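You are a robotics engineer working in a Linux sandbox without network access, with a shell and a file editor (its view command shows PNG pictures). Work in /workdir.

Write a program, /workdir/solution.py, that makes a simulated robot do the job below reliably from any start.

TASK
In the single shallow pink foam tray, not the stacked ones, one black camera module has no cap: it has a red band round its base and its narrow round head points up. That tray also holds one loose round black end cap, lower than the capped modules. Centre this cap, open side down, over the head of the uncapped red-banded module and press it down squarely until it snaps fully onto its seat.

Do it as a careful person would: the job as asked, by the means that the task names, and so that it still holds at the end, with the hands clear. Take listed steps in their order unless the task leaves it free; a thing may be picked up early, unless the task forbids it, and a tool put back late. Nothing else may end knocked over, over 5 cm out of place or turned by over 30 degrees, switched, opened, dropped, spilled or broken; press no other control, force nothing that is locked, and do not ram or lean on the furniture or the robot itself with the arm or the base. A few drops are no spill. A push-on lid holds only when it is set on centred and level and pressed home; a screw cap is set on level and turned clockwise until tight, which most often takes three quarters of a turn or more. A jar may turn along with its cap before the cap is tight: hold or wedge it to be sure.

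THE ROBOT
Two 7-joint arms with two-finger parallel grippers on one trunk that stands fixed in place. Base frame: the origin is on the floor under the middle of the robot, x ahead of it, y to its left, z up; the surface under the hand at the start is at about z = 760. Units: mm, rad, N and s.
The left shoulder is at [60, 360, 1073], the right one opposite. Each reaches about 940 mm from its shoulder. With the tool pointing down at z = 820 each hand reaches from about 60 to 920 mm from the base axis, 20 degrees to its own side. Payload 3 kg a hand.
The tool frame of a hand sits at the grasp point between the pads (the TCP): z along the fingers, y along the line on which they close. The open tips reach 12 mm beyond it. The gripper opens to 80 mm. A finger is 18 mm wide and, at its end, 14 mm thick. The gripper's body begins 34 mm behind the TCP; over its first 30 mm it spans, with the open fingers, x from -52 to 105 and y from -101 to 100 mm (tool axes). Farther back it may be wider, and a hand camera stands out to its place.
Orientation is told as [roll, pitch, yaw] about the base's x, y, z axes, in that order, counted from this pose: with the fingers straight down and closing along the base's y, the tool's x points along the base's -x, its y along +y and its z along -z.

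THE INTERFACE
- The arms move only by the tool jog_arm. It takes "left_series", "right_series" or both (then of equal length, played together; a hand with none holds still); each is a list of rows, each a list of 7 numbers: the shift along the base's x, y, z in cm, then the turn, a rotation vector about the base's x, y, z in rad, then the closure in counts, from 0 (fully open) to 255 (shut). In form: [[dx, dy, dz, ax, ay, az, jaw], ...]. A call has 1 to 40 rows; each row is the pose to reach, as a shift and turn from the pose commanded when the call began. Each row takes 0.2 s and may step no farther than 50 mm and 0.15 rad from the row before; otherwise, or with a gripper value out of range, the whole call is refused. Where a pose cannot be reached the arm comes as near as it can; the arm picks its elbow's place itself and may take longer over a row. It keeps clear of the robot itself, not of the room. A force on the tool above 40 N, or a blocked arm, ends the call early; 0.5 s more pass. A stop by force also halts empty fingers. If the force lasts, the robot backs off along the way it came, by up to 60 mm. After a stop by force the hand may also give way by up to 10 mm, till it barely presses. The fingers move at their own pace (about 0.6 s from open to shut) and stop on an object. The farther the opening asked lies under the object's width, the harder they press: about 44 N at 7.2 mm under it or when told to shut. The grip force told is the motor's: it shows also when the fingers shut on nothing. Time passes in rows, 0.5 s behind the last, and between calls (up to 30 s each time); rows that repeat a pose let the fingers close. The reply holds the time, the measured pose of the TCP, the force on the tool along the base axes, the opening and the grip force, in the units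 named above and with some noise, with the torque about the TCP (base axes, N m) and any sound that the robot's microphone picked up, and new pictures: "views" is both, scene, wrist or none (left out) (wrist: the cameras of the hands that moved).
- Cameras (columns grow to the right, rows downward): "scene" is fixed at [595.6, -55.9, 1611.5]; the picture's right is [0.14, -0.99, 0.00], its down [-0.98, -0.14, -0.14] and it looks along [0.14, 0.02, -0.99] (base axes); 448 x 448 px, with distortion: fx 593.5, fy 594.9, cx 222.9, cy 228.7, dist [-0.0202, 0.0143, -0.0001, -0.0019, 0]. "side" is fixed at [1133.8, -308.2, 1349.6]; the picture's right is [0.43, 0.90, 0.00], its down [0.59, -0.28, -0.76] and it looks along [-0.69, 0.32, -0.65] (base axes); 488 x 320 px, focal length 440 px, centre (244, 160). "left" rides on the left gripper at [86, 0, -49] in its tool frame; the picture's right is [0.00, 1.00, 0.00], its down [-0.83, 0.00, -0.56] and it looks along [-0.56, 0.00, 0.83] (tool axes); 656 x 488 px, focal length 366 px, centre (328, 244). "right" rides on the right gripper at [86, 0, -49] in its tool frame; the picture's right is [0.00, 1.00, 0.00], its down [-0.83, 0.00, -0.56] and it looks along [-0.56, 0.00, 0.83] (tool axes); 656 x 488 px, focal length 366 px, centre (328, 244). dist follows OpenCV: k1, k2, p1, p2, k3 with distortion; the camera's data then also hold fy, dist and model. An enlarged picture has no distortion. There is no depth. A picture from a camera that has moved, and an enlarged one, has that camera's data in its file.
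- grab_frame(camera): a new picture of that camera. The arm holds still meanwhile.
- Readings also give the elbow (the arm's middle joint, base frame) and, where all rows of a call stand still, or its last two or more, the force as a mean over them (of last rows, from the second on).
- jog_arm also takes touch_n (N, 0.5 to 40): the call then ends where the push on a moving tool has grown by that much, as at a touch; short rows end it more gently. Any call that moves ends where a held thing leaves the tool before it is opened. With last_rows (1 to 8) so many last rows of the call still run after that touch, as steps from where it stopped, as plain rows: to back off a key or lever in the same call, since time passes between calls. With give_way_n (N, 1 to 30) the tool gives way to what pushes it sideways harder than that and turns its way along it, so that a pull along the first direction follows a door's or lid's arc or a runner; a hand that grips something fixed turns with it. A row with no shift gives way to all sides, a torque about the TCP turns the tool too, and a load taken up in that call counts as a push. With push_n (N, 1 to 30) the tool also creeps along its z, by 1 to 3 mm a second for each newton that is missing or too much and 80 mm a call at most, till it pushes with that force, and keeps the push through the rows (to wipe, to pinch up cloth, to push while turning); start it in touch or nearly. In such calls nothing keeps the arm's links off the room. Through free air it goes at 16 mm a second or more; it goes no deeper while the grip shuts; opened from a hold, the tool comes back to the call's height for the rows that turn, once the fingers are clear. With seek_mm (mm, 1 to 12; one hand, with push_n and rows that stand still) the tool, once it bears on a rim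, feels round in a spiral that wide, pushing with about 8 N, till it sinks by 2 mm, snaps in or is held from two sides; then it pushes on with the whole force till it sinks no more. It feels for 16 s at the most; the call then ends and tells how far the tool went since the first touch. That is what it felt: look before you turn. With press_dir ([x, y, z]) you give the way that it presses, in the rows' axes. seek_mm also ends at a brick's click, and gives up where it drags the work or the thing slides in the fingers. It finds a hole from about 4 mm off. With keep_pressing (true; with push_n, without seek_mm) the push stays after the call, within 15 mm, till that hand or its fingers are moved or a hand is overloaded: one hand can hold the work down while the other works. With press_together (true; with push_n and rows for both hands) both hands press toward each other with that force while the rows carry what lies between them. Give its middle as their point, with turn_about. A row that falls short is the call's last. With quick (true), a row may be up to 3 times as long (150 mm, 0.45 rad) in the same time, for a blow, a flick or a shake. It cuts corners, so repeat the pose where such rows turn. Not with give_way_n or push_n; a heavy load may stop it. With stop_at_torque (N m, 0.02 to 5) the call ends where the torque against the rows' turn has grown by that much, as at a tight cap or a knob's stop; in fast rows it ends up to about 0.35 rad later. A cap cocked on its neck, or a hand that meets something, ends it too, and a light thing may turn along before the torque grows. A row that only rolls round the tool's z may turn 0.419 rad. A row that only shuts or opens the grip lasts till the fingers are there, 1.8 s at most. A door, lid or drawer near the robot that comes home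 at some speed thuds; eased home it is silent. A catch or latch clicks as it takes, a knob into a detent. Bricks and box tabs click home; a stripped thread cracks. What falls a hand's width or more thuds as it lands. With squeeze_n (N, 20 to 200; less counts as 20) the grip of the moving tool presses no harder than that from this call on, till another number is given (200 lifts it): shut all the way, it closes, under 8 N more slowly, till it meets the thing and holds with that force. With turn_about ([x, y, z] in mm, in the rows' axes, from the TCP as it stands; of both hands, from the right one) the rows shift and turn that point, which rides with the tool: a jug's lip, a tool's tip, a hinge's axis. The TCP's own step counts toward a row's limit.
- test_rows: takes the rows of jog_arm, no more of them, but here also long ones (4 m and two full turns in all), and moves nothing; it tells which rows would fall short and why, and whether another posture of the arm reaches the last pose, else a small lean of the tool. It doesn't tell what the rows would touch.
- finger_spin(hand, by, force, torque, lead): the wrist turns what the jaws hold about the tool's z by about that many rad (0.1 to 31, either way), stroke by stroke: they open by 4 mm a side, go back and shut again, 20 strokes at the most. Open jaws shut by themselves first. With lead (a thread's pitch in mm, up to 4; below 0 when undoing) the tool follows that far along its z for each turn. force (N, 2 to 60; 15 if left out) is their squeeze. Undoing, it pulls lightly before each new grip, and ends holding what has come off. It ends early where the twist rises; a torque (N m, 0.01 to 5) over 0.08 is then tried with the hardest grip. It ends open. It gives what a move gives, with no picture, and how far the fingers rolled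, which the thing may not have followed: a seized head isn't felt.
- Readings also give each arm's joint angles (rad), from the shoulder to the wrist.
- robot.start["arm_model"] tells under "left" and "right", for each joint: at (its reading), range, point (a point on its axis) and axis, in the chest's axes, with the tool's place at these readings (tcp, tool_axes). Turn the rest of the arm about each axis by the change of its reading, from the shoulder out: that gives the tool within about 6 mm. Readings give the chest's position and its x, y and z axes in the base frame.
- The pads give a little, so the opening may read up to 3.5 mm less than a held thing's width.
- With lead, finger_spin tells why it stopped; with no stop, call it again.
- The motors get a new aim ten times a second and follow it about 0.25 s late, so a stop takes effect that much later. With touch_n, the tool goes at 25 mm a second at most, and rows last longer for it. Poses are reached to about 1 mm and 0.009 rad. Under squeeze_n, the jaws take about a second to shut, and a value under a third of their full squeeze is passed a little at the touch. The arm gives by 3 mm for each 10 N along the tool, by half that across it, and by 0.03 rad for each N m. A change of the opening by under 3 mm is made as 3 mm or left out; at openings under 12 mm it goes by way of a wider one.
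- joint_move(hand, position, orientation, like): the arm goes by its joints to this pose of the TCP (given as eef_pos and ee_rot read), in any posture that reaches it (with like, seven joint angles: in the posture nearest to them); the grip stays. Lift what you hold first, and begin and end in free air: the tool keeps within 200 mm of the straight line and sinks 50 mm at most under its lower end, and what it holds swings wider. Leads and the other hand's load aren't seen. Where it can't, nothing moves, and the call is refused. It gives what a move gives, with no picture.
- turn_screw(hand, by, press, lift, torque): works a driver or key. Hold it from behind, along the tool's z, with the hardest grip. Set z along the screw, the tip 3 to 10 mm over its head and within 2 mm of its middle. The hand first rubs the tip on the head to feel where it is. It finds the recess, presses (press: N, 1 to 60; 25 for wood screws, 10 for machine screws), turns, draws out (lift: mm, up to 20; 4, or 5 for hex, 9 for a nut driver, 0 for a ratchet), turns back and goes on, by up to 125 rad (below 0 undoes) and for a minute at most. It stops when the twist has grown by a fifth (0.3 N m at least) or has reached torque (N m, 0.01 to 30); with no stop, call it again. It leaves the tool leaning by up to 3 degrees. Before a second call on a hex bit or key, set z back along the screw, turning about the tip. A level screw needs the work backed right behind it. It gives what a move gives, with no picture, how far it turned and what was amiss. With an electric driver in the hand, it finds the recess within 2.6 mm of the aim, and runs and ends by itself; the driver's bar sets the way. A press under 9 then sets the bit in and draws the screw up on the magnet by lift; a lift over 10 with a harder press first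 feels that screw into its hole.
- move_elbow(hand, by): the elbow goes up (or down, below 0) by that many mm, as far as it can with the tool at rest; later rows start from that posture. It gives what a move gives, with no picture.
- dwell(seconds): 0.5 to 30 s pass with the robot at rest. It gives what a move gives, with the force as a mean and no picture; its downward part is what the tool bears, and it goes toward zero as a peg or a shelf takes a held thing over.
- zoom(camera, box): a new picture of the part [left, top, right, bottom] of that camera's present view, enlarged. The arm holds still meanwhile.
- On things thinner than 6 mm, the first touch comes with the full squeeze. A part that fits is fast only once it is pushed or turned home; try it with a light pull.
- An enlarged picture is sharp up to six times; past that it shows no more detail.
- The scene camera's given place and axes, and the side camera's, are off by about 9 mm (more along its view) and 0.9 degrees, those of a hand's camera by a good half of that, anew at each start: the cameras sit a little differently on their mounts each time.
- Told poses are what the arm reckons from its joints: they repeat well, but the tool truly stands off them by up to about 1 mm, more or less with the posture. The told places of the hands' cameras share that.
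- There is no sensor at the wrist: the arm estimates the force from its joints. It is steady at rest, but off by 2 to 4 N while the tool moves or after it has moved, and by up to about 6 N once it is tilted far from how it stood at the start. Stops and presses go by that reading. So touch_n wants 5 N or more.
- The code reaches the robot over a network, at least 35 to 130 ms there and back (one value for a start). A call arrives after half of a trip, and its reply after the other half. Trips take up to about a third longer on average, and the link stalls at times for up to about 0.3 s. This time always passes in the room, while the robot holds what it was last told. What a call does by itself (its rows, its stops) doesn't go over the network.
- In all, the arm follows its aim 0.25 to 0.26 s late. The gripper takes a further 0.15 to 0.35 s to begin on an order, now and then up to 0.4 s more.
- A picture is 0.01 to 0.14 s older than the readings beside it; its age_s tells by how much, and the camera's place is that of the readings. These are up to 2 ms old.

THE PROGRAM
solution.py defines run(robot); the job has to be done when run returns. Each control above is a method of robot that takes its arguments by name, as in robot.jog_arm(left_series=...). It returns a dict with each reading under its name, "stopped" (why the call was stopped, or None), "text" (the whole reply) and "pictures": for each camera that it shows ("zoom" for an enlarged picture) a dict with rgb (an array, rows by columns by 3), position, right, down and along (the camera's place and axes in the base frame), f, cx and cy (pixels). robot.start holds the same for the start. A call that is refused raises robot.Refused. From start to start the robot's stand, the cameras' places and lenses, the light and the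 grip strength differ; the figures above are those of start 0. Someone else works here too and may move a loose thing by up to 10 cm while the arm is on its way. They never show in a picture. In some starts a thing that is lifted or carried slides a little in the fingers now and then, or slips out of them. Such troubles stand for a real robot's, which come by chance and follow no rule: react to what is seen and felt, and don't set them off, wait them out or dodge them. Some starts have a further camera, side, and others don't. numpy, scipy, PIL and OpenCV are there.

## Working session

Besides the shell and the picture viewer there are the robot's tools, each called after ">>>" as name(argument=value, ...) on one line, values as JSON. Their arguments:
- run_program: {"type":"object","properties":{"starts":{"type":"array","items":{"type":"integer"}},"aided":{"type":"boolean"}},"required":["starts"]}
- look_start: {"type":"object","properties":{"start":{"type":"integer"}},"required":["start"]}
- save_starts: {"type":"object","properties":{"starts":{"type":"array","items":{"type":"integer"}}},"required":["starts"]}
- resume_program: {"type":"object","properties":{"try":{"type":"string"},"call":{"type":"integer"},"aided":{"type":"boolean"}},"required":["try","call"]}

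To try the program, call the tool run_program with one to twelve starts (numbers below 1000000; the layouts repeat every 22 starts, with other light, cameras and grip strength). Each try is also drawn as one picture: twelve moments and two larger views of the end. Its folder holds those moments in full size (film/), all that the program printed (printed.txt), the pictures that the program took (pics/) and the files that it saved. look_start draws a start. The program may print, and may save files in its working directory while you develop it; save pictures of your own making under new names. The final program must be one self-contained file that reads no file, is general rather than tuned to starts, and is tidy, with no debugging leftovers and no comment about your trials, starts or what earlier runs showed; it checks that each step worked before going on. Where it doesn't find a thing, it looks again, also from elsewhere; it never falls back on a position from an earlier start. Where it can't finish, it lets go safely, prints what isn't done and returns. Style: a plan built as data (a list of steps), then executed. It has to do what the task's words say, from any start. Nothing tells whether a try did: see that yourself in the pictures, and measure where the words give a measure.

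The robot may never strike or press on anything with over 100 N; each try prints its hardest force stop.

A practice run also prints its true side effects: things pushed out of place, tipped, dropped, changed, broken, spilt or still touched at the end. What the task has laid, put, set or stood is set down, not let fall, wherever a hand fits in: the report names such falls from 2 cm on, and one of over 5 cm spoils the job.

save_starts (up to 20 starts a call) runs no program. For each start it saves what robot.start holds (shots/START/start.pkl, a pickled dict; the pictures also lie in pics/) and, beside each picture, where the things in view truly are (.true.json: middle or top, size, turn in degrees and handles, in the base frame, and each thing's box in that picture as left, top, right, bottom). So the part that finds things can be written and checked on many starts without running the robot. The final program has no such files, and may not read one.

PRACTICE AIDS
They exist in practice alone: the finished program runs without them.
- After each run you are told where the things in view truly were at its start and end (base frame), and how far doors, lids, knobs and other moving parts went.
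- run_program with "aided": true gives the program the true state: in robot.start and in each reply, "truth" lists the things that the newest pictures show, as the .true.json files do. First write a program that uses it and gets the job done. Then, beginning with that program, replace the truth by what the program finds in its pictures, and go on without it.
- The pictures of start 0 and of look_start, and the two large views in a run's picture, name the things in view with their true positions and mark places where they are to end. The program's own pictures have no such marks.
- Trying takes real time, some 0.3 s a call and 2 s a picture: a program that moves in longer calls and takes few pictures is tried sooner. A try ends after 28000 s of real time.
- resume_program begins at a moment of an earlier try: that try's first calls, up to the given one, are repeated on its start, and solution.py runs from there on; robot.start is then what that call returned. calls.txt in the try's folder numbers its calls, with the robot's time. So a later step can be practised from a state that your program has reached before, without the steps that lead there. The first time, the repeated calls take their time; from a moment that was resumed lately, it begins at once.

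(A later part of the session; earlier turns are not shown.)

```bash
cd /workdir && cat main.py
```

```text
"""Snap the loose end cap onto the uncapped, red-banded camera module.

The hand camera measures both parts by fitting their circular edges, and the sightings
also calibrate its mount. The hand leans outward for reach, turned round so that the
camera stays clear of the tray. PLAN, at the end of the file, lists the steps.
Units: mm, rad, N.
"""
from dataclasses import dataclass

import cv2
import numpy as np
from scipy.ndimage import gaussian_filter1d, map_coordinates, maximum_filter
from scipy.optimize import least_squares
from scipy.spatial.transform import Rotation

UP = np.array([0.0, 0.0, 1.0])
TOOL_DOWN = Rotation.from_matrix(np.diag([-1.0, 1.0, -1.0]))

# Heights: the tray's floor as a first guess, the others over that floor.
FLOOR_GUESS = 768.0
HEAD_TOP = 20.0          # of the uncapped module
SEAT = 11.0              # foot of a cap that is home
CLUTTER = 22.0           # capped modules and the tray's rim
CARRY = 28.0             # foot of the carried cap
RIM_WIDTH = 20.0

LOOK_HEIGHT = 1000.0     # of the tool when it looks over the tray
OPENING = 38.0
LEANS = np.radians([22, 18, 26, 30, 14, 34, 38, 42, 10, 5, 0])
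SWINGS = np.radians([0, -10, 10, -20, 20, -30, 30, -45, 45, -60, -75, -90])
PRESS_FORCES = (16, 22, 28)
ROUNDS = 8


@dataclass(frozen=True)
class Shape:
    """A round part: the circles (radius, height, weight) at which the picture turns
    redder outward, and the cylinders (radius, foot, top) that can hide them."""
    rings: tuple
    solids: tuple


CAP = Shape(rings=((12.2, 0.0, 0.4), (12.2, 7.07, 1.0), (10.14, 10.8, 1.0)),
            solids=((12.18, 0.0, 7.07), (10.12, 7.07, 10.8)))
MODULE = Shape(rings=((12.67, 7.7, 1.0),), solids=((12.15, 0.0, 9.0), (10.6, 9.0, HEAD_TOP)))


class Setback(Exception):
    """A step did not work; the job goes on from a fresh look."""


def unit(v):
    return v / np.linalg.norm(v, axis=-1, keepdims=True)


def apart(a, b):
    """Distance in plan."""
    return np.linalg.norm(np.subtract(a, b)[..., :2], axis=-1)


def ahead(heading):
    return np.stack([np.cos(heading), np.sin(heading), np.zeros_like(heading)], axis=-1)


def tipped(axis):
    """The shortest turn that takes the vertical to this axis."""
    return Rotation.from_rotvec(np.cross(UP, axis) / np.sinc(np.arccos(min(axis[2], 1.0)) / np.pi))


# ------------------------------------------------------------------------------ pictures

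def mounted(told, mount):
    """A camera's told place and axes, corrected by a shift and a turn in its own axes."""
    position, axes = told
    return position + axes @ mount[:3], axes @ Rotation.from_rotvec(mount[3:]).as_matrix()


def told_place(picture):
    axes = np.column_stack([picture[key] for key in ("right", "down", "along")])
    return np.array(picture["position"], float), Rotation.from_matrix(axes).as_matrix()


class View:
    """A picture, freed of distortion, with its camera."""

    def __init__(self, picture, mount=np.zeros(6)):
        self.rgb, self.f = np.ascontiguousarray(picture["rgb"]), picture["f"]
        self.centre = np.array([picture["cx"], picture["cy"]])
        if "dist" in picture:
            lens, ideal = (np.array([[self.f, 0, self.centre[0]], [0, fy, self.centre[1]], [0, 0, 1]])
                           for fy in (picture["fy"], self.f))
            self.rgb = cv2.undistort(self.rgb, lens, np.array(picture["dist"], float), None, ideal)
        self.told = told_place(picture)
        self.position, self.axes = mounted(self.told, mount)
        self.redness = self.rgb[..., 0].astype(np.float32) - self.rgb[..., 1]

    def local(self, points):
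        return (points - self.position) @ self.axes

    def project(self, points):
        local = self.local(points)
        return self.centre + self.f * local[..., :2] / np.maximum(local[..., 2:], 1.0)

    def px_per_mm(self, point):
        return self.f / self.local(point)[2]

    def sample(self, image, points, outside):
        pixels = self.project(points) - 0.5
        return map_coordinates(image, [pixels[..., 1], pixels[..., 0]], order=1, cval=outside)

    def foam(self, points):
        """Masks of the points that show pink foam and of those in the picture at all."""
        redness = self.sample(self.redness, points, np.nan)
        reddish = np.append(self.redness[self.redness > 25], 60)
        return redness > 0.4 * np.percentile(reddish, 80), np.isfinite(redness)


def level_grid(middle, z, half, cell):
    steps = np.arange(-half, half + 1, cell)
    x, y = np.meshgrid(middle[0] + steps, middle[1] + steps, indexing="ij")
    return np.dstack([x, y, np.full_like(x, z)])


def dark_spots(view, floor):
    """Feet of the part-sized dark spots on pink foam, the most isolated first."""
    cell = 2.0
    grid = level_grid((650.0, 0.0), floor + SEAT, 600, cell)
    foam, seen = view.foam(grid)
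    radius = cv2.distanceTransform((seen & ~foam).astype(np.uint8), cv2.DIST_L2, 5) * cell
    radius = cv2.GaussianBlur(radius, (0, 0), 1.0)
    ring = 28 * ahead(np.arange(24) * np.pi / 12)
    spots = []
    for middle in grid[(radius == maximum_filter(radius, 9)) & (radius > 5) & (radius < 17)]:
        share = view.foam(middle + ring)[0].mean()
        if share > 0.4 and all(apart(middle, other) > 15 for _, other in spots):
            spots.append((share, middle - SEAT * UP))
    return [foot for _, foot in sorted(spots, key=lambda spot: -spot[0])]


# ------------------------------------------------------------------------- ring fitting

@dataclass
class Fit:
    foot: np.ndarray     # middle of the part's underside
    axis: np.ndarray
    quality: float       # share of the ring points that lie on an edge

    @property
    def good(self):
        return self.quality > 0.45

    @property
    def tilt(self):
        return tipped(self.axis).magnitude()


def hidden(points, eye, solids):
    """Which points lie behind the upright cylinders, which stand on the origin."""
    ray = (eye - points) / (eye - points)[:, 2:]
    behind = np.zeros(len(points), bool)
    for radius, foot, top in solids:
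        for height in np.linspace(foot, top, 16):
            rise = height - points[:, 2]
            behind |= (rise > 0.3) & (apart(points + rise[:, None] * ray, 0) < radius + 0.02 * rise)
    return behind


def outline(view, shape, foot, axis, count, cover):
    """The visible ring points in the part's axes, their outward normals in the picture and
    their weights. cover is the foot of a cap that hides some of them, or None."""
    radial = np.tile(ahead(np.arange(count) * 2 * np.pi / count), (len(shape.rings), 1))
    radius, height, weight = np.repeat(np.array(shape.rings), count, axis=0).T
    points, turn = radial * radius[:, None] + UP * height[:, None], tipped(axis)
    world = foot + turn.apply(points)
    seen = ~hidden(points, turn.inv().apply(view.position - foot), shape.solids)
    if cover is not None:
        seen &= ~hidden(world - cover, view.position - cover, ((12.7, 0.0, 11.0),))
    pixels = view.project(world)
    along = unit(view.project(world + 0.1 * turn.apply(np.cross(UP, radial))) - pixels)
    normals = np.column_stack([-along[:, 1], along[:, 0]])
    outward = view.project(world + 0.1 * turn.apply(radial)) - pixels
    normals *= np.sign(np.sum(normals * outward, axis=1))[:, None]
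    return points[seen], normals[seen], weight[seen]


def search(view, shape, guess, axis, across, deep, cover):
    """The place near the guess at which the rings best match the picture's slopes."""
    points, normals, weight = outline(view, shape, guess, axis, 48, cover)
    points, scale = points @ tipped(axis).as_matrix().T, view.px_per_mm(guess)
    slope = np.dstack(np.gradient(cv2.GaussianBlur(view.redness, (0, 0), 0.3 * scale))[::-1]) * scale
    slope = np.pad(slope / (np.linalg.norm(slope, axis=2, keepdims=True) + 15), ((1, 1), (1, 1), (0, 0)))
    ray = unit(guess - view.position)
    first = unit(np.cross(ray, view.axes[:, 1]))
    steps = np.arange(-across, across + 0.1, 0.5)
    plane = guess + (steps[:, None, None] * first + steps[:, None] * np.cross(ray, first)).reshape(-1, 3)
    best, place = -np.inf, guess
    for depth in np.linspace(-deep, deep, 2 * int(np.ceil(deep * scale / (0.025 * view.f))) + 1):
        pixels = view.project((plane + depth * ray)[:, None] + points).astype(int) + 1
        found = slope[pixels[..., 1].clip(0, len(slope) - 1), pixels[..., 0].clip(0, slope.shape[1] - 1)]
        score = (found * normals).sum(axis=2) @ weight
        if score.max() > best:
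            best, place = score.max(), plane[score.argmax()] + depth * ray
    return place


def find_edges(view, pixels, normals, scale, width):
    """For each pixel: how far along its normal the redness rises most, and whether it does."""
    steps = np.arange(-width * scale - 2, width * scale + 2.1, 0.5)
    along = np.column_stack([-normals[:, 1], normals[:, 0]])[:, None, None]
    grid = (pixels[:, None, None] - 0.5 + steps[:, None, None] * normals[:, None, None]
            + np.linspace(-0.25, 0.25, 5)[:, None] * scale * along)
    profile = map_coordinates(view.redness, [grid[..., 1], grid[..., 0]], order=1, cval=np.nan).mean(axis=2)
    rise = np.nan_to_num(gaussian_filter1d(profile, 2.5, axis=1, order=1, mode="nearest"))
    rows = np.arange(len(pixels))
    peak = (rise * np.exp(-0.5 * (steps / (width * scale)) ** 2)).argmax(axis=1).clip(2, len(steps) - 3)
    peak += np.stack([rise[rows, peak + k] for k in (-1, 0, 1)]).argmax(axis=0) - 1
    before, top, after = (rise[rows, peak + k] for k in (-1, 0, 1))
    offset = steps[peak] + 0.25 * (before - after) / np.minimum(before - 2 * top + after, -1e-6)
    return offset, (top >= before) & (top >= after) & (top > 0.5)


def fit_part(view, shape, guess, across=4.0, deep=4.0, axis=None, cover=None):
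    """Fit the part's rings to the picture. With an axis the tilt is fitted too, starting
    from that; with deep = 0 the part keeps the height of the guess."""
    free = [0, 1] + ([2] if deep else []) + ([] if axis is None else [3, 4])
    axis = UP if axis is None else axis
    foot = search(view, shape, guess, axis, across, deep, cover)
    if not deep:
        foot = foot + (foot - view.position) * (guess[2] - foot[2]) / (foot[2] - view.position[2])
    state, scale, quality = np.r_[foot, axis[:2] / axis[2]], view.px_per_mm(foot), 0.0

    def pose(values):
        full = state.copy()
        full[free] = values
        return full[:3], unit(np.r_[full[3:], 1.0])

    def misfit(values):
        at, up = pose(values)
        return np.sum((view.project(at + tipped(up).apply(points)) - edges) * normals, axis=1)[found] / scale

    for width in (0.8, 0.5, 0.35, 0.25):
        points, normals, weight = outline(view, shape, foot, axis, 120, cover)
        pixels = view.project(foot + points @ tipped(axis).as_matrix().T)
        offset, found = find_edges(view, pixels, normals, scale, width)
        if found.sum() < 12:
            return Fit(foot, axis, 0.0)
        edges = pixels + offset[:, None] * normals
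        state[free] = least_squares(lambda values: misfit(values) * weight[found], state[free],
                                    loss="cauchy", f_scale=width / 5, x_scale="jac", max_nfev=15).x
        foot, axis = pose(state[free])
        if np.linalg.norm(foot - guess) > 2 * (across + deep) + 3:
            return Fit(guess, UP, 0.0)
        quality = weight[found][np.abs(misfit(state[free])) < 0.12].sum() / weight.sum()
    return Fit(foot, axis, quality)


def fit_tilted_cap(view, guess, across, deep):
    """The best fit of a cap that may lean to any side."""
    fits = [fit_part(view, CAP, guess, across, deep, axis=UP)]
    if fits[0].quality < 0.55:
        fits += [fit_part(view, CAP, guess, across, deep, axis=unit(UP + slant * ahead(heading)))
                 for slant in (0.17, 0.38) for heading in np.arange(6) * np.pi / 3]
    return max(fits, key=lambda fit: fit.quality)


def band_share(view, foot):
    """How much of the side that faces the camera is a deeper red than the foam around it."""
    facing = np.arctan2(*(view.position - foot)[1::-1])
    band = foot + 12.67 * ahead(facing + np.linspace(-0.8, 0.8, 25)) + np.linspace(2, 6, 5)[:, None, None] * UP
    around = foot + 17 * ahead(facing + np.linspace(-1.6, 1.6, 25))
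    red, green = (view.rgb[..., k].astype(np.float32) + 8 for k in (0, 1))
    paleness = np.nanmedian(view.sample(green / red, around, 0.5))
    redness = np.nanmedian(view.sample(view.redness, around, 80))
    return np.mean((view.sample(green / red, band, 1) < 0.7 * paleness)
                   & (view.sample(view.redness, band, 0) > 0.55 * redness))


# -------------------------------------------------------------------------------- robot

class Arm:
    """Moves of one arm. A turn is counted from the fingers-down pose, as the robot tells it."""

    def __init__(self, robot, side):
        self.robot, self.side, self.reply, self.jaw = robot, side, robot.start, 0.0
        self.inward = 1 if side == "right" else -1
        model = robot.start["arm_model"][side]
        shoulder, elbow, wrist = (np.array(model["point"][k]) for k in (1, 3, 4))
        self.shoulder = shoulder + robot.start["chest position"]
        self.span = np.linalg.norm(elbow - shoulder) + np.linalg.norm(wrist - elbow)
        wrist = np.array(model["tool_axes"]) @ (wrist - model["tcp"])
        self.wrist_back, self.wrist_aside = -wrist[2], np.hypot(*wrist[:2])

    def read(self, name):
        return np.array(self.reply[f"{self.side}_{name}"], float)

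    @property
    def position(self):
        return self.read("eef_pos")

    @property
    def turn(self):
        return Rotation.from_euler("xyz", self.read("ee_rot"))

    def bearing(self, point):
        return np.arctan2(*(point - self.shoulder)[1::-1])

    def reaches(self, position, turn):
        axis = (turn * TOOL_DOWN).apply(UP)
        flange = position - self.wrist_back * axis - self.shoulder
        stretch = np.hypot(flange @ axis, np.linalg.norm(np.cross(flange, axis)) - self.wrist_aside)
        return stretch < self.span - 7

    def angles(self, turn):
        """Roll, pitch and yaw, the yaw counted the way round that the wrist can go."""
        roll, pitch, yaw = turn.as_euler("xyz")
        return np.array([roll, pitch, self.inward * ((self.inward * yaw + 1.2) % (2 * np.pi) - 1.2)])

    def jog(self, shifts, turns=None, **options):
        turns = np.zeros((len(shifts), 3)) if turns is None else turns
        rows = [[*map(float, np.r_[shift, 0, 0, 0] / 10 + np.r_[0, 0, 0, turn]), float(self.jaw)]
                for shift, turn in zip(shifts, turns)]
        self.reply = self.robot.jog_arm(**{f"{self.side}_series": rows}, **options)
        return self.reply

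    def move(self, position, turn=None, step=35.0):
        """Through free air, in a straight line; without a turn the hand keeps its own."""
        first = self.angles(self.turn)
        last = first if turn is None else self.angles(turn)
        shift = position - self.position
< truncated lines 331-498 >
...= None
        self.look_points = []
        self.index = {}          # part -> its place in the camera's calibration
        self.held = None         # foot of the held cap, in the camera's axes
        self.seat = None         # foot of the module, as last measured from close by

    @property
    def cap(self):
        return self.camera.places[self.index[CAP]]

    @property
    def module(self):
        return self.camera.places[self.index[MODULE]]

    # Finding the parts

    def choose_arm(self):
        arms = [Arm(self.robot, side) for side in ("right", "left")]
        spots = [spot for name, picture in self.robot.start["pictures"].items() if name in ("scene", "side")
                 for spot in dark_spots(View(picture), FLOOR_GUESS)
                 if min(apart(spot, arm.shoulder) for arm in arms) < 920]
        middle = np.median(spots, axis=0) if spots else np.array([700.0, 0.0, FLOOR_GUESS])
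        self.arm, idle = sorted(arms, key=lambda arm: apart(middle, arm.shoulder))
        self.camera = HandCamera(self.arm)
        sweep = [np.array([x, y * self.arm.inward, FLOOR_GUESS]) for x in (760, 560) for y in (0, -220, 120)]
        self.look_points = spots[:1] + [middle] + sweep
        idle.move(idle.position * [1, 1, 0] + max(idle.position[2], LOOK_HEIGHT) * UP)
        idle.move(idle.shoulder + [350, -20 * idle.inward, 0])

    def identify(self, view, spots):
        """From close-ups of the spots: sightings (view, fit) of the module and of the loose cap."""
        found, caps = {}, []
        for spot in spots:
            view = self.camera.close_up(spot, 24)
            cap = fit_tilted_cap(view, spot + 4 * UP, 9, 24)
            module = fit_part(view, MODULE, spot, 9, 24, cover=cap.foot if cap.good else None)
            if cap.good:
                caps.append((view, cap))
            if module.good and band_share(view, module.foot) > 0.4:
                found[MODULE] = view, module
            if MODULE in found:
                foot = found[MODULE][1].foot
                loose = [seen for seen in caps if abs(seen[1].foot[2] - foot[2]) < SEAT / 2
                         or apart(seen[1].foot, foot) < 20]
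                if loose:
                    return {**found, CAP: loose[0]}
        return found

    def find_parts(self):
        arm, camera = self.arm, self.camera
        known = [(self.cap + self.module) / 2] if self.index else []
        floor = self.module[2] if self.index else FLOOR_GUESS
        for point in known + self.look_points:
            stand = point * [1, 1, 0] + [-110, -40 * arm.inward, LOOK_HEIGHT]
            while not arm.reaches(stand, Rotation.identity()):
                stand -= 10 * ahead(arm.bearing(stand))
            self.rise(LOOK_HEIGHT - 60)
            arm.move(stand, Rotation.identity())
            view = camera.whole()
            spots = [spot for spot in dark_spots(view, floor) if apart(spot, arm.shoulder) < 950]
            found = self.identify(view, spots[:10])
            if len(found) == 2:
                self.index = {shape: camera.note(view, fit.foot) for shape, (view, fit) in found.items()}
                return
        raise Setback("the uncapped module and the loose cap were not both found")

    def sight(self, shape, across, deep):
        """Measure a part at rest anew, near where it was."""
        foot = self.camera.places[self.index[shape]]
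        view = self.camera.close_up(foot, 17 + across)
        stacked = apart(self.cap, self.module) < 20
        if shape is CAP and stacked:
            fit = fit_tilted_cap(view, foot, across, deep)
        else:
            fit = fit_part(view, shape, foot, across, deep, cover=self.cap if stacked else None)
        if fit.good:
            self.camera.note(view, fit.foot, self.index[shape])
        elif shape is CAP or not stacked:
            raise Setback(f"the {'cap' if shape is CAP else 'module'} is no longer where it was")

    def map_tray(self):
        middle = (self.cap + self.module) / 2
        grip = Grip(self.arm.bearing(middle), np.radians(30))
        self.arm.move(middle * [1, 1, 0] - 60 * ahead(grip.heading) + (LOOK_HEIGHT - 40) * UP, grip.turn)
        self.sight(CAP, 24, 20)
        self.sight(MODULE, 7, 8)
        self.map = TrayMap(self.camera.whole(), self.cap, self.module)

    # Picking the cap up

    def grip_for(self, foot, lean, on_module=False):
        """A grip with this lean that has reach and room for a cap at this foot, or None."""
        for swing in SWINGS:
            grip = Grip(self.arm.bearing(foot) + swing * self.arm.inward, lean)
            if (self.arm.reaches(grip.tool_at(foot), grip.turn)
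                    and self.map.fits(grip, foot, self.module[2], None if on_module else self.module)):
                return grip
        return None

    def grip_for_both(self, foot):
        """A grip that takes the cap from this foot and whose lean also serves at the module."""
        for lean in LEANS:
            grip = self.grip_for(foot, lean, on_module=apart(foot, self.module) < 20)
            if grip and self.grip_for(self.module + SEAT * UP, lean, on_module=True):
                return grip
        return None

    def choose_grip(self):
        any_lean = (self.grip_for(self.cap, lean) for lean in LEANS)
        self.grip = self.grip_for_both(self.cap) or next(filter(None, any_lean), None)
        if self.grip is None:
            raise Setback("the hand has no room or no reach at the cap")

    def go_over_cap(self):
        self.arm.jaw = 255 * (1 - OPENING / 80)
        above = self.grip.tool_at(self.cap) - 15 * ahead(self.grip.heading)
        self.arm.move(above + 110 * UP, self.grip.turn)
        self.sight(CAP, 5, 6)
        self.arm.move(self.grip.tool_at(self.cap) + CARRY * UP, self.grip.turn, step=25)
        self.sight(CAP, 4, 4)

    def grasp_cap(self):
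        arm = self.arm
        arm.move(self.grip.tool_at(self.cap) + 8 * UP, step=10)
        self.sight(CAP, 3, 3)
        aim = self.grip.tool_at(self.cap)
        if self.cap[2] - self.module[2] < SEAT / 2:
            if not arm.feel_down(arm.position[2] - aim[2] + 9) or abs(arm.position[2] + 1.5 - aim[2]) > 7:
                raise Setback("the fingers did not meet the tray's floor")
            aim[2] = arm.position[2] + 1.5
        arm.hop(aim - arm.position)
        position, axes = self.camera.place()
        self.held = (self.cap - position) @ axes
        arm.set_opening(0)
        if not 19 < arm.read("grip_width") < 28:
            raise Setback("the fingers did not close on the cap")

    def see_held_cap(self, also=()):
        """A close-up of the cap in the fingers (and of further feet), and the cap's fit."""
        if not self.arm.holds:
            raise Setback("the cap slipped out of the fingers")
        position, axes = self.camera.place()
        guess = position + axes @ self.held
        view = self.camera.close_up([guess, *also], 18)
        cap = fit_tilted_cap(view, guess, 6, 6)
        if not cap.good or cap.tilt > np.radians(9):
            raise Setback("the cap sits askew in the fingers")
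        self.held = view.local(cap.foot)
        return view, cap

    def lift_cap(self):
        self.arm.move(self.arm.position + (self.module[2] + CARRY - self.cap[2]) * UP, step=8)
        self.see_held_cap()

    # Setting it on

    def carry_to(self, foot, grip):
        """Bring the held cap's foot to this place, with the hand on the grip's heading."""
        position, axes = self.camera.place()
        swing = Rotation.from_rotvec((grip.turn * self.arm.turn.inv()).as_rotvec() * UP)
        lever = swing.apply(self.arm.position - position - axes @ self.held)
        self.arm.move(foot + lever, swing * self.arm.turn, step=15)

    def stand_before_module(self, back=25):
        grip = self.grip_for(self.module + SEAT * UP, self.grip.lean, on_module=True)
        if grip is None:
            raise Setback("the module is out of reach with this grip")
        self.grip = grip
        self.carry_to(self.module + CARRY * UP - back * ahead(grip.heading), grip)

    def module_near(self, guess, across):
        view = self.camera.close_up(guess, 17 + across)
        fit = fit_part(view, MODULE, guess, across, 4)
        if not fit.good or abs(fit.foot[2] - self.module[2]) > 3 or band_share(view, fit.foot) < 0.25:
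            return None
        moved = apart(fit.foot, self.module) > 1.5
        self.index[MODULE] = self.camera.note(view, fit.foot, None if moved else self.index[MODULE])
        return fit

    def look_around_for_module(self):
        views = []
        for back in (25, 100):
            self.stand_before_module(back)
            views.append(self.camera.whole())
            spots = [spot for spot in dark_spots(views[-1], self.module[2]) if apart(spot, self.module) < 130]
            if any(self.module_near(spot, 7) for spot in spots[:4]):
                return
        for view in views:
            self.map.add(view)
        raise Setback("the module is no longer where it was")

    def go_to_module(self):
        for _ in range(3):
            self.stand_before_module()
            fit = self.module_near(self.module, 4)
            if fit:
                self.seat = fit.foot
                return
            self.look_around_for_module()
        raise Setback("the module could not be measured")

    def measure_pair(self):
        """The held cap's fit, and its foot as seen from the module's."""
        view, cap = self.see_held_cap(also=[self.seat])
        module = fit_part(view, MODULE, self.seat, 3, 0, cover=cap.foot)
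        if not module.good:
            raise Setback("the module is no longer under the cap")
        self.seat = module.foot
        return cap, cap.foot - module.foot

    def centre_cap(self):
        arm, hover = self.arm, (HEAD_TOP + 1.5) * UP
        _, cap = self.see_held_cap()
        arm.hop(self.seat + hover + 3 * UP - cap.foot)
        for attempt in range(14):
            cap, offset = self.measure_pair()
            if cap.tilt > np.radians(1.5):
                level = tipped(cap.axis).inv()
                arm.move(self.seat + hover + 3 * UP + level.apply(arm.position - cap.foot), level * arm.turn, step=5)
            elif apart(offset, 0) < 0.25 + 0.02 * attempt and abs(offset[2] - hover[2]) < 1:
                return offset
            else:
                arm.hop(hover - offset)
        raise Setback("the cap could not be centred over the head")

    def set_cap_on(self):
        for _ in range(5):
            start = self.centre_cap()
            touched = self.arm.feel_down(start[2] - HEAD_TOP + 2, force=5)
            cap, offset = self.measure_pair()
            if not touched and offset[2] < HEAD_TOP - 1.3 and cap.tilt < np.radians(4):
                self.arm.feel_down(offset[2] - SEAT)
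                cap, offset = self.measure_pair()
                if offset[2] < SEAT + 3:
                    return
            self.arm.move(self.arm.position + (HEAD_TOP + 4 - offset[2]) * UP, step=3)
        raise Setback("the cap does not go over the head")

    def press_cap_home(self):
        for force in PRESS_FORCES:
            reply = self.arm.jog(np.zeros((8, 3)), push_n=force, press_dir=[0, 0, -1])
            if "snap" in str(reply.get("heard")):
                break
        self.arm.set_opening(OPENING)

    def check_seat(self):
        arm = self.arm
        arm.move(arm.position + 22 * UP, step=8)
        view = self.camera.close_up([self.seat, self.seat + SEAT * UP], 22)
        cap = fit_part(view, CAP, self.seat + SEAT * UP, 7, 5, axis=UP)
        module = fit_part(view, MODULE, cap.foot * [1, 1, 0] + self.seat * UP, 2, 0, cover=cap.foot)
        offset = cap.foot - module.foot
        print(f"cap {offset[2] - SEAT:+.2f} mm over its seat, {apart(offset, 0):.2f} mm off centre, "
              f"tilted {np.degrees(cap.tilt):.1f} degrees")
        if not (cap.good and module.good and offset[2] < SEAT + 0.8 and apart(offset, 0) < 1.5):
            raise Setback("the cap is not home")

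    # Letting go

    def rise(self, z):
        if self.arm.position[2] < z - 5:
            back = 0.3 * (z - self.arm.position[2]) * ahead(self.arm.bearing(self.arm.position))
            self.arm.move(self.arm.position + min(25, z - self.arm.position[2]) * UP, step=10)
            self.arm.move((self.arm.position - back) * [1, 1, 0] + z * UP)

    def free_spot(self):
        """The nearest foot and grip for setting the cap down, best one that leads on to the module."""
        spots = level_grid(self.arm.position, self.module[2], 150, 15.0).reshape(-1, 3)
        disc = np.vstack([radius * ahead(np.arange(12) * np.pi / 6) for radius in (0, 9, 18)])
        usable = []
        for spot in spots[np.argsort(apart(spots, self.arm.position))]:
            if apart(spot, self.module) > 55 and self.map.clear(spot + disc, spot[2]):
                grip = self.grip_for(spot, self.grip.lean)
                if grip and self.grip_for_both(spot):
                    return spot, grip
                usable += [(spot, grip)] if grip else []
        return usable[0] if usable else (self.cap, self.grip)

    def let_go(self):
        """Set a held cap down on free floor, and open the fingers."""
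        arm = self.arm
        if arm.holds:
            position, axes = self.camera.place()
            height = (position + axes @ self.held)[2] - self.module[2]
            spot, grip = self.free_spot()
            try:
                arm.move(arm.position + (CARRY - height) * UP, step=5)
                self.carry_to(spot + CARRY * UP, grip)
                self.carry_to(spot + 10 * UP, grip)
            except Setback as setback:
                print(f"while setting the cap down: {setback}")
            if arm.holds:
                arm.feel_down(CARRY + 10, force=5)
                arm.jog([UP])
        arm.set_opening(OPENING)

    def withdraw(self):
        self.rise(LOOK_HEIGHT - 60)


PLAN = [
    ("find the module and the loose cap", Job.find_parts),
    ("map the tray from above", Job.map_tray),
    ("choose a grip", Job.choose_grip),
    ("go over the cap", Job.go_over_cap),
    ("grasp the cap", Job.grasp_cap),
    ("lift the cap", Job.lift_cap),
    ("carry it to the module", Job.go_to_module),
    ("centre it and set it over the head", Job.set_cap_on),
    ("press it home and open the fingers", Job.press_cap_home),
    ("check that it is seated", Job.check_seat),
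]


def run(robot):
    job = Job(robot)
    job.choose_arm()
    for _ in range(ROUNDS):
        try:
            for name, step in PLAN:
                step(job)
        except (Setback, robot.Refused) as setback:
            print(f"could not {name}: {setback}")
            job.let_go()
        else:
            job.withdraw()
            print("done: the cap is snapped onto the red-banded module")
            return
    job.withdraw()
    print("not done: the cap is not snapped onto the red-banded module")
```

```bash
cd /workdir && cat dev/spy.py; ls; ls runs; ls dev
```

```text
# ---- development only
import pickle, sys, time
_run = run
class Spy:
    def __init__(s, robot): s.r=robot; s.start=robot.start; s.Refused=robot.Refused; s.n=0; s.truth=None
    def __getattr__(s, name):
        def call(**kw):
            r=getattr(s.r,name)(**kw); s.n+=1; LOG.append((name,kw,r)); s.truth=r.get('truth',s.truth)
            if name=='jog_arm':
                side='right' if 'right_series' in kw else 'left'
                D(f"#{s.n} t{r['time']} {side[0]}",r[side+'_eef_pos'],r[side+'_ee_rot'],'F',r[side+'_contact_force'],'w',r[side+'_grip_width'],'q4',r[side+'_joint angles'][3],{k:v for k,v in kw.items() if 'series' not in k} or '',r.get('heard',''),(r['stopped'] or '')[:80])
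            return r
        return call
LOG=[]; DET=[]
def D(*a): DET.append(' '.join(str(x) for x in a))
_fit=fit_part; _note=HandCamera.note; _band=band_share; _pair=Job.measure_pair
def fit_part(view,shape,guess,*a,**k):
    f=_fit(view,shape,guess,*a,**k)
    if f.quality>.3: D('     fit','CAP' if shape is CAP else 'MOD',f.foot.round(2),'tilt',np.degrees(f.axis[:2]).round(1),'q',round(f.quality,2))
    return f
def band_share(view,foot):
    b=_band(view,foot); D('     band',round(b,2)); return b
def note(self,*a):
    i=_note(self,*a); D('     mount',self.mount[:3].round(1),self.mount[3:].round(4),'place',i,self.places[i].round(2)); return i
HandCamera.note=note
def truth(spy):
    T=spy.truth or []; red=[t for t in T if 'red' in t['name']]
    caps=[t for t in T if t['name']=='round cap' and (t['centre'][2]!=785 and t['centre'][2]<900 or red and apart(t['centre'],red[0]['centre'])<20)]
    return [(t['centre'],t['tilt']) for t in red+caps] or ''
def pair(self):
    cap,o=_pair(self); h=self.grip.heading
    D('   PAIR out/side/up',np.array([o@ahead(h),o@ahead(h+np.pi/2),o[2]]).round(2),'tilt',np.degrees([cap.axis@ahead(h),cap.axis@ahead(h+np.pi/2)]).round(1),'seat',self.seat.round(2),truth(self.robot)); return cap,o
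Job.measure_pair=pair
def _wrap(n,f):
    def g(job): D('STEP',n,job.grip and np.degrees([job.grip.heading,job.grip.lean]).round(0),truth(job.robot)); f(job)
    return n,g
PLAN=[_wrap(*p) for p in PLAN]
_print=print
def print(*a): D('PRINT',*a); _print(*a)
def run(robot):
    try: _run(Spy(robot))
    finally:
        open('detail.txt','w').write('\n'.join(DET)+'\n'); pickle.dump((robot.start,LOG),open('log.pkl','wb'))
dev
main.py
pics
runs
shots
solution.py
start0
002_start0
003_start0
004_start0
005_start0
006_start0
007_start1
007_start2
007_start3
007_start4
007_start5
007_start9
008_start0
a.png
base.py
eye.py
geom.py
geom2.py
m_scene0.png
m_scene1.png
mont.py
mounts.pkl
sheet.py
spy.py
t_spots.py
vis.py
```

```bash
cd /workdir && sed -n 325,502p main.py
```

```text
    def move(self, position, turn=None, step=35.0):
        """Through free air, in a straight line; without a turn the hand keeps its own."""
        first = self.angles(self.turn)
        last = first if turn is None else self.angles(turn)
        shift = position - self.position
        count = int(np.ceil(max(np.linalg.norm(shift) / step, np.linalg.norm(last - first) / 0.12, 1)))
        if count > 22:
            self.move(self.position + shift / 2, Rotation.from_euler("xyz", (first + last) / 2), step)
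            return self.move(position, turn, step)
        parts = np.minimum(np.arange(1, count + 3) / count, 1)[:, None]
        turns = Rotation.from_euler("xyz", first + parts * (last - first)) * self.turn.inv()
        if self.jog(parts * shift, turns.as_rotvec())["stopped"]:
            raise Setback(f"a move was stopped ({self.reply['stopped']})")
        if np.linalg.norm(self.position - position) > 5:
            raise Setback("the arm fell short of its aim")

    def hop(self, shift):
        """A fine move. The arm ignores tiny steps, so it rises a little and comes down anew."""
        top = np.r_[shift[:2], max(shift[2], 0) + 4]
        if self.jog([top * UP, top, top, (top + shift) / 2, shift, shift])["stopped"]:
            raise Setback(f"a move was stopped ({self.reply['stopped']})")

    def feel_down(self, depth, force=6):
        """Straight down and slowly; tells whether a touch ended it."""
        parts = np.linspace(0, 1, min(int(np.ceil(depth)), 40) + 1)[1:, None]
        return self.jog(-depth * parts * UP, touch_n=force)["stopped"] is not None

    def set_opening(self, width):
        self.jaw = 255 * (1 - width / 80)
        self.jog(np.zeros((5, 3)))

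    @property
    def holds(self):
        return self.jaw == 255 and self.read("grip_width") > 8


class HandCamera:
    """An arm's camera, with a mount that is calibrated from sightings of parts at rest."""

    def __init__(self, arm):
        self.arm, self.mount, self.sightings, self.places = arm, np.zeros(6), [], []
        picture = arm.robot.start["pictures"][arm.side]
        position, axes = told_place(picture)
        self.offset = arm.turn.inv().apply(position - arm.position)
        self.axes = arm.turn.inv().as_matrix() @ axes
        self.f, self.centre = picture["f"], np.array([picture["cx"], picture["cy"]])
        self.size = np.array(picture["rgb"].shape[1::-1])

    def place(self):
        turn = self.arm.turn
        return mounted((self.arm.position + turn.apply(self.offset), turn.as_matrix() @ self.axes), self.mount)

    def whole(self):
        return View(self.arm.robot.grab_frame(camera=self.arm.side)["pictures"][self.arm.side], self.mount)

    def close_up(self, feet, margin):
        """An enlarged picture of the parts that stand on these feet."""
        position, axes = self.place()
        local = (np.atleast_2d(feet) + 7 * UP - position) @ axes
        scale = self.f / np.maximum(local[:, 2:], 1.0)
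        pixels = self.centre + scale * local[:, :2]
        low, high = (pixels - margin * scale).min(axis=0), (pixels + margin * scale).max(axis=0)
        half = self.size / 2 * np.clip(((high - low) / self.size).max(), 1 / 6, 1)
        middle = np.clip((low + high) / 2, half, self.size - half)
        box = [int(round(value)) for value in (*(middle - half), *(middle + half))]
        return View(self.arm.robot.zoom(camera=self.arm.side, box=box)["pictures"]["zoom"], self.mount)

    def note(self, view, foot, index=None):
        """Take a sighting into the calibration: of the place with that index, or of a new one."""
        if index is None:
            index = len(self.places)
            self.places.append(foot)
        self.sightings.append((index, view.told, view.local(foot)))
        self.calibrate()
        return index

    def calibrate(self):
        def misfit(values):
            mount, places = values[:6], values[6:].reshape(-1, 3)
            errors = [mount[:3] / 6, mount[3:] / 0.01]
            for index, told, local in self.sightings:
                position, axes = mounted(told, mount)
                error = position + axes @ local - places[index]
                errors.append(error / (0.1 + 0.0015 * np.linalg.norm(local)))
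            return np.concatenate(errors)

        values = least_squares(misfit, np.r_[self.mount, np.ravel(self.places)], loss="soft_l1",
                               f_scale=2.0, x_scale="jac").x
        self.mount, self.places = values[:6], list(values[6:].reshape(-1, 3))


# ----------------------------------------------------------------------- room for the hand

def hand_points():
    """Points on the fingers, the gripper's body and the camera, in tool axes."""
    def block(xs, ys, zs):
        return np.stack(np.meshgrid(xs, ys, zs), axis=-1).reshape(-1, 3)

    finger = OPENING / 2 + np.array([0, 8, 16])
    return np.vstack([block((-9, 0, 9), np.r_[finger, -finger], (12, 4, -4, -12, -22)),
                      block(np.linspace(-52, 32, 10), np.linspace(-101, 101, 21), (-34,)),
                      block((-52, 32), np.linspace(-101, 101, 21), (-44, -54, -64)),
                      block(np.linspace(40, 105, 7), (-24, 0, 24), (-34,))])


@dataclass(frozen=True)
class Grip:
    """The hand leans outward along the heading, with its camera on the far side."""
    heading: float
    lean: float

    @property
    def turn(self):
        return Rotation.from_euler("xyz", [0, self.lean, self.heading + np.pi])

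    def tool_at(self, foot):
        """Where the tool holds a cap with this foot, the fingertips just above the foot."""
        return foot + (12 * np.cos(self.lean) + 9 * np.sin(self.lean) + 1.5) * UP


class TrayMap:
    """How high things stand around the two parts, from a picture taken straight down."""
    CELL, HALF, MARGIN = 2.0, 320, 4.0
    HAND = hand_points()

    def __init__(self, view, cap, module):
        self.middle = (cap + module) / 2
        self.grid = level_grid(self.middle, module[2], self.HALF, self.CELL)
        foam = view.foam(self.grid + HEAD_TOP * UP)[0]
        _, labels = cv2.connectedComponents(cv2.erode(foam.astype(np.uint8), np.ones((3, 3))))
        near = labels[(apart(self.grid, module) < 40) & (labels > 0)]
        if not len(near):
            raise Setback("the tray is not to be seen around the module")
        tray = np.zeros(foam.shape, np.uint8)
        own = labels == np.bincount(near).argmax()
        cv2.fillConvexPoly(tray, cv2.convexHull(cv2.findNonZero(own.astype(np.uint8))), 1)
        self.inside = ~self.grown(tray == 0, RIM_WIDTH - self.CELL)
        self.stacks = (labels > 0) & ~self.grown(tray, 10)
        self.things = ~view.foam(self.grid + SEAT * UP)[0]
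        self.things &= (apart(self.grid, cap) > 19) & (apart(self.grid, module) > 19)
        self.update()

    def grown(self, mask, by):
        return cv2.distanceTransform((mask == 0).astype(np.uint8), cv2.DIST_L2, 5) * self.CELL <= by

    def update(self):
        self.heights = np.where(self.grown(self.things | ~self.inside, self.MARGIN), CLUTTER + 1, -np.inf)
        self.heights[self.grown(self.stacks, self.MARGIN)] = np.inf

    def add(self, view):
        """Add the things that a low picture shows ahead of the fingers."""
        foam, seen = view.foam(self.grid + SEAT * UP)
        self.things |= seen & ~foam & (view.project(self.grid + SEAT * UP)[..., 1] < 0.6 * len(view.rgb))
        self.update()

    def clear(self, points, floor, module=None):
        """Whether these points keep off everything, the module too if its foot is given."""
        cells = np.rint((points - self.middle + self.HALF)[:, :2] / self.CELL).astype(int)
        heights = self.heights[tuple(cells.clip(0, len(self.heights) - 1).T)]
        if module is not None:
            heights = np.where(apart(points, module) < 13 + self.MARGIN, np.maximum(heights, CLUTTER), heights)
        return bool(np.all(points[:, 2] - floor > heights))

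    def fits(self, grip, foot, floor, module=None):
        return self.clear(grip.tool_at(foot) + (grip.turn * TOOL_DOWN).apply(self.HAND), floor, module)


# ------------------------------------------------------------------------------ the job

class Job:
    def __init__(self, robot):
        self.robot = robot
        self.arm = self.camera = self.map = self.grip = None
        self.look_points = []
        self.index = {}          # part -> its place in the camera's calibration
        self.held = None         # foot of the held cap, in the camera's axes
        self.seat = None         # foot of the module, as last measured from close by
```

```bash
cd /workdir && cat main.py dev/spy.py > solution.py && python -c "import solution"
```

```text
(no output)
```

>>> run_program(starts=[0], aided=true)

```text
start 0: the program ran to its end; ended at 436 s after 418 calls; force stops 0; side effects: work tray was pushed out of place; picture: runs/009_start0/film.png
truly, at the start (base frame, mm): red-banded reject module middle [790.0, -100.0, 778.0], turned -90.0 degrees; round cap middle [757.0, -251.0, 785.0], turned 80.0 degrees; round cap middle [764.0, -216.0, 785.0], turned -150.0 degrees; camera module middle [757.0, -251.0, 778.0], turned 80.0 degrees; camera module middle [764.0, -216.0, 778.0], turned -150.0 degrees; round cap middle [800.0, -10.0, 774.0], turned -90.0 degrees; round cap middle [789.0, -253.0, 785.0], turned -140.0 degrees; round cap middle [798.0, -208.0, 785.0], turned -145.0 degrees; camera module middle [789.0, -253.0, 778.0], turned -140.0 degrees; camera module middle [798.0, -208.0, 778.0], turned -145.0 degrees; camera module middle [878.0, -336.0, 823.0], turned -97.0 degrees; camera module middle [878.0, -369.0,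 823.0], turned -81.0 degrees; foam stacking tray middle [960.0, 377.0, 918.0], turned -90.0 degrees; foam channel tray middle [959.0, 392.0, 953.0], turned -88.0 degrees; foam stacking tray middle [931.0, 359.0, 782.0], turned -88.0 degrees; foam stacking tray middle [964.0, 374.0, 872.0], turned -91.0 degrees
truly, at the end (base frame, mm): red-banded reject module middle [719.0, -103.0, 778.0], turned -88.0 degrees; round cap middle [719.0, -103.0, 785.0], turned -93.0 degrees; round cap middle [724.0, -229.0, 785.0], turned -141.0 degrees; round cap middle [690.0, -239.0, 785.0], turned -146.0 degrees; camera module middle [724.0, -229.0, 778.0], turned -141.0 degrees; camera module middle [690.0, -239.0, 778.0], turned -146.0 degrees; round cap middle [686.0, -274.0, 785.0], turned 84.0 degrees; round cap middle [718.0, -274.0, 785.0], turned -136.0 degrees; camera module middle [686.0, -274.0, 778.0], turned 84.0 degrees; camera module middle [718.0, -274.0, 778.0], turned -136.0 degrees; foam work tray middle [848.0, -113.0, 774.0], turned -86.0 degrees; camera module middle [878.0, -336.0, 823.0], turned -97.0 degrees; camera module middle [912.0, -336.0, 823.0], turned -93.0 degrees; round cap middle [949.0, 54.0, 785.0], turned -156.0 degrees; camera module middle [949.0, 54.0, 778.0], turned -156.0 degrees; round cap middle [1009.0, -112.0, 785.0], turned 164.0 degrees
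could not check that it is seated: the arm fell short of its aim
could not grasp the cap: the fingers did not meet the tray's floor
could not carry it to the module: the module is no longer where it was
could not find the module and the loose cap: the uncapped module and the loose cap were not both found
could not find the module and the loose cap: the uncapped module and the loose cap were not both found
could not find the module and the loose cap: the uncapped module and the loose cap were not both found
solution.py:468: RuntimeWarning: overflow encountered in multiply
  return cv2.distanceTransform((mask == 0).astype(np.uint8), cv2.DIST_L2, 5) * self.CELL <= by
could not grasp the cap: the fingers did not meet the tray's floor
could not carry it to the module: the module is no longer where it was
not done: the cap is not snapped onto the red-banded module
```

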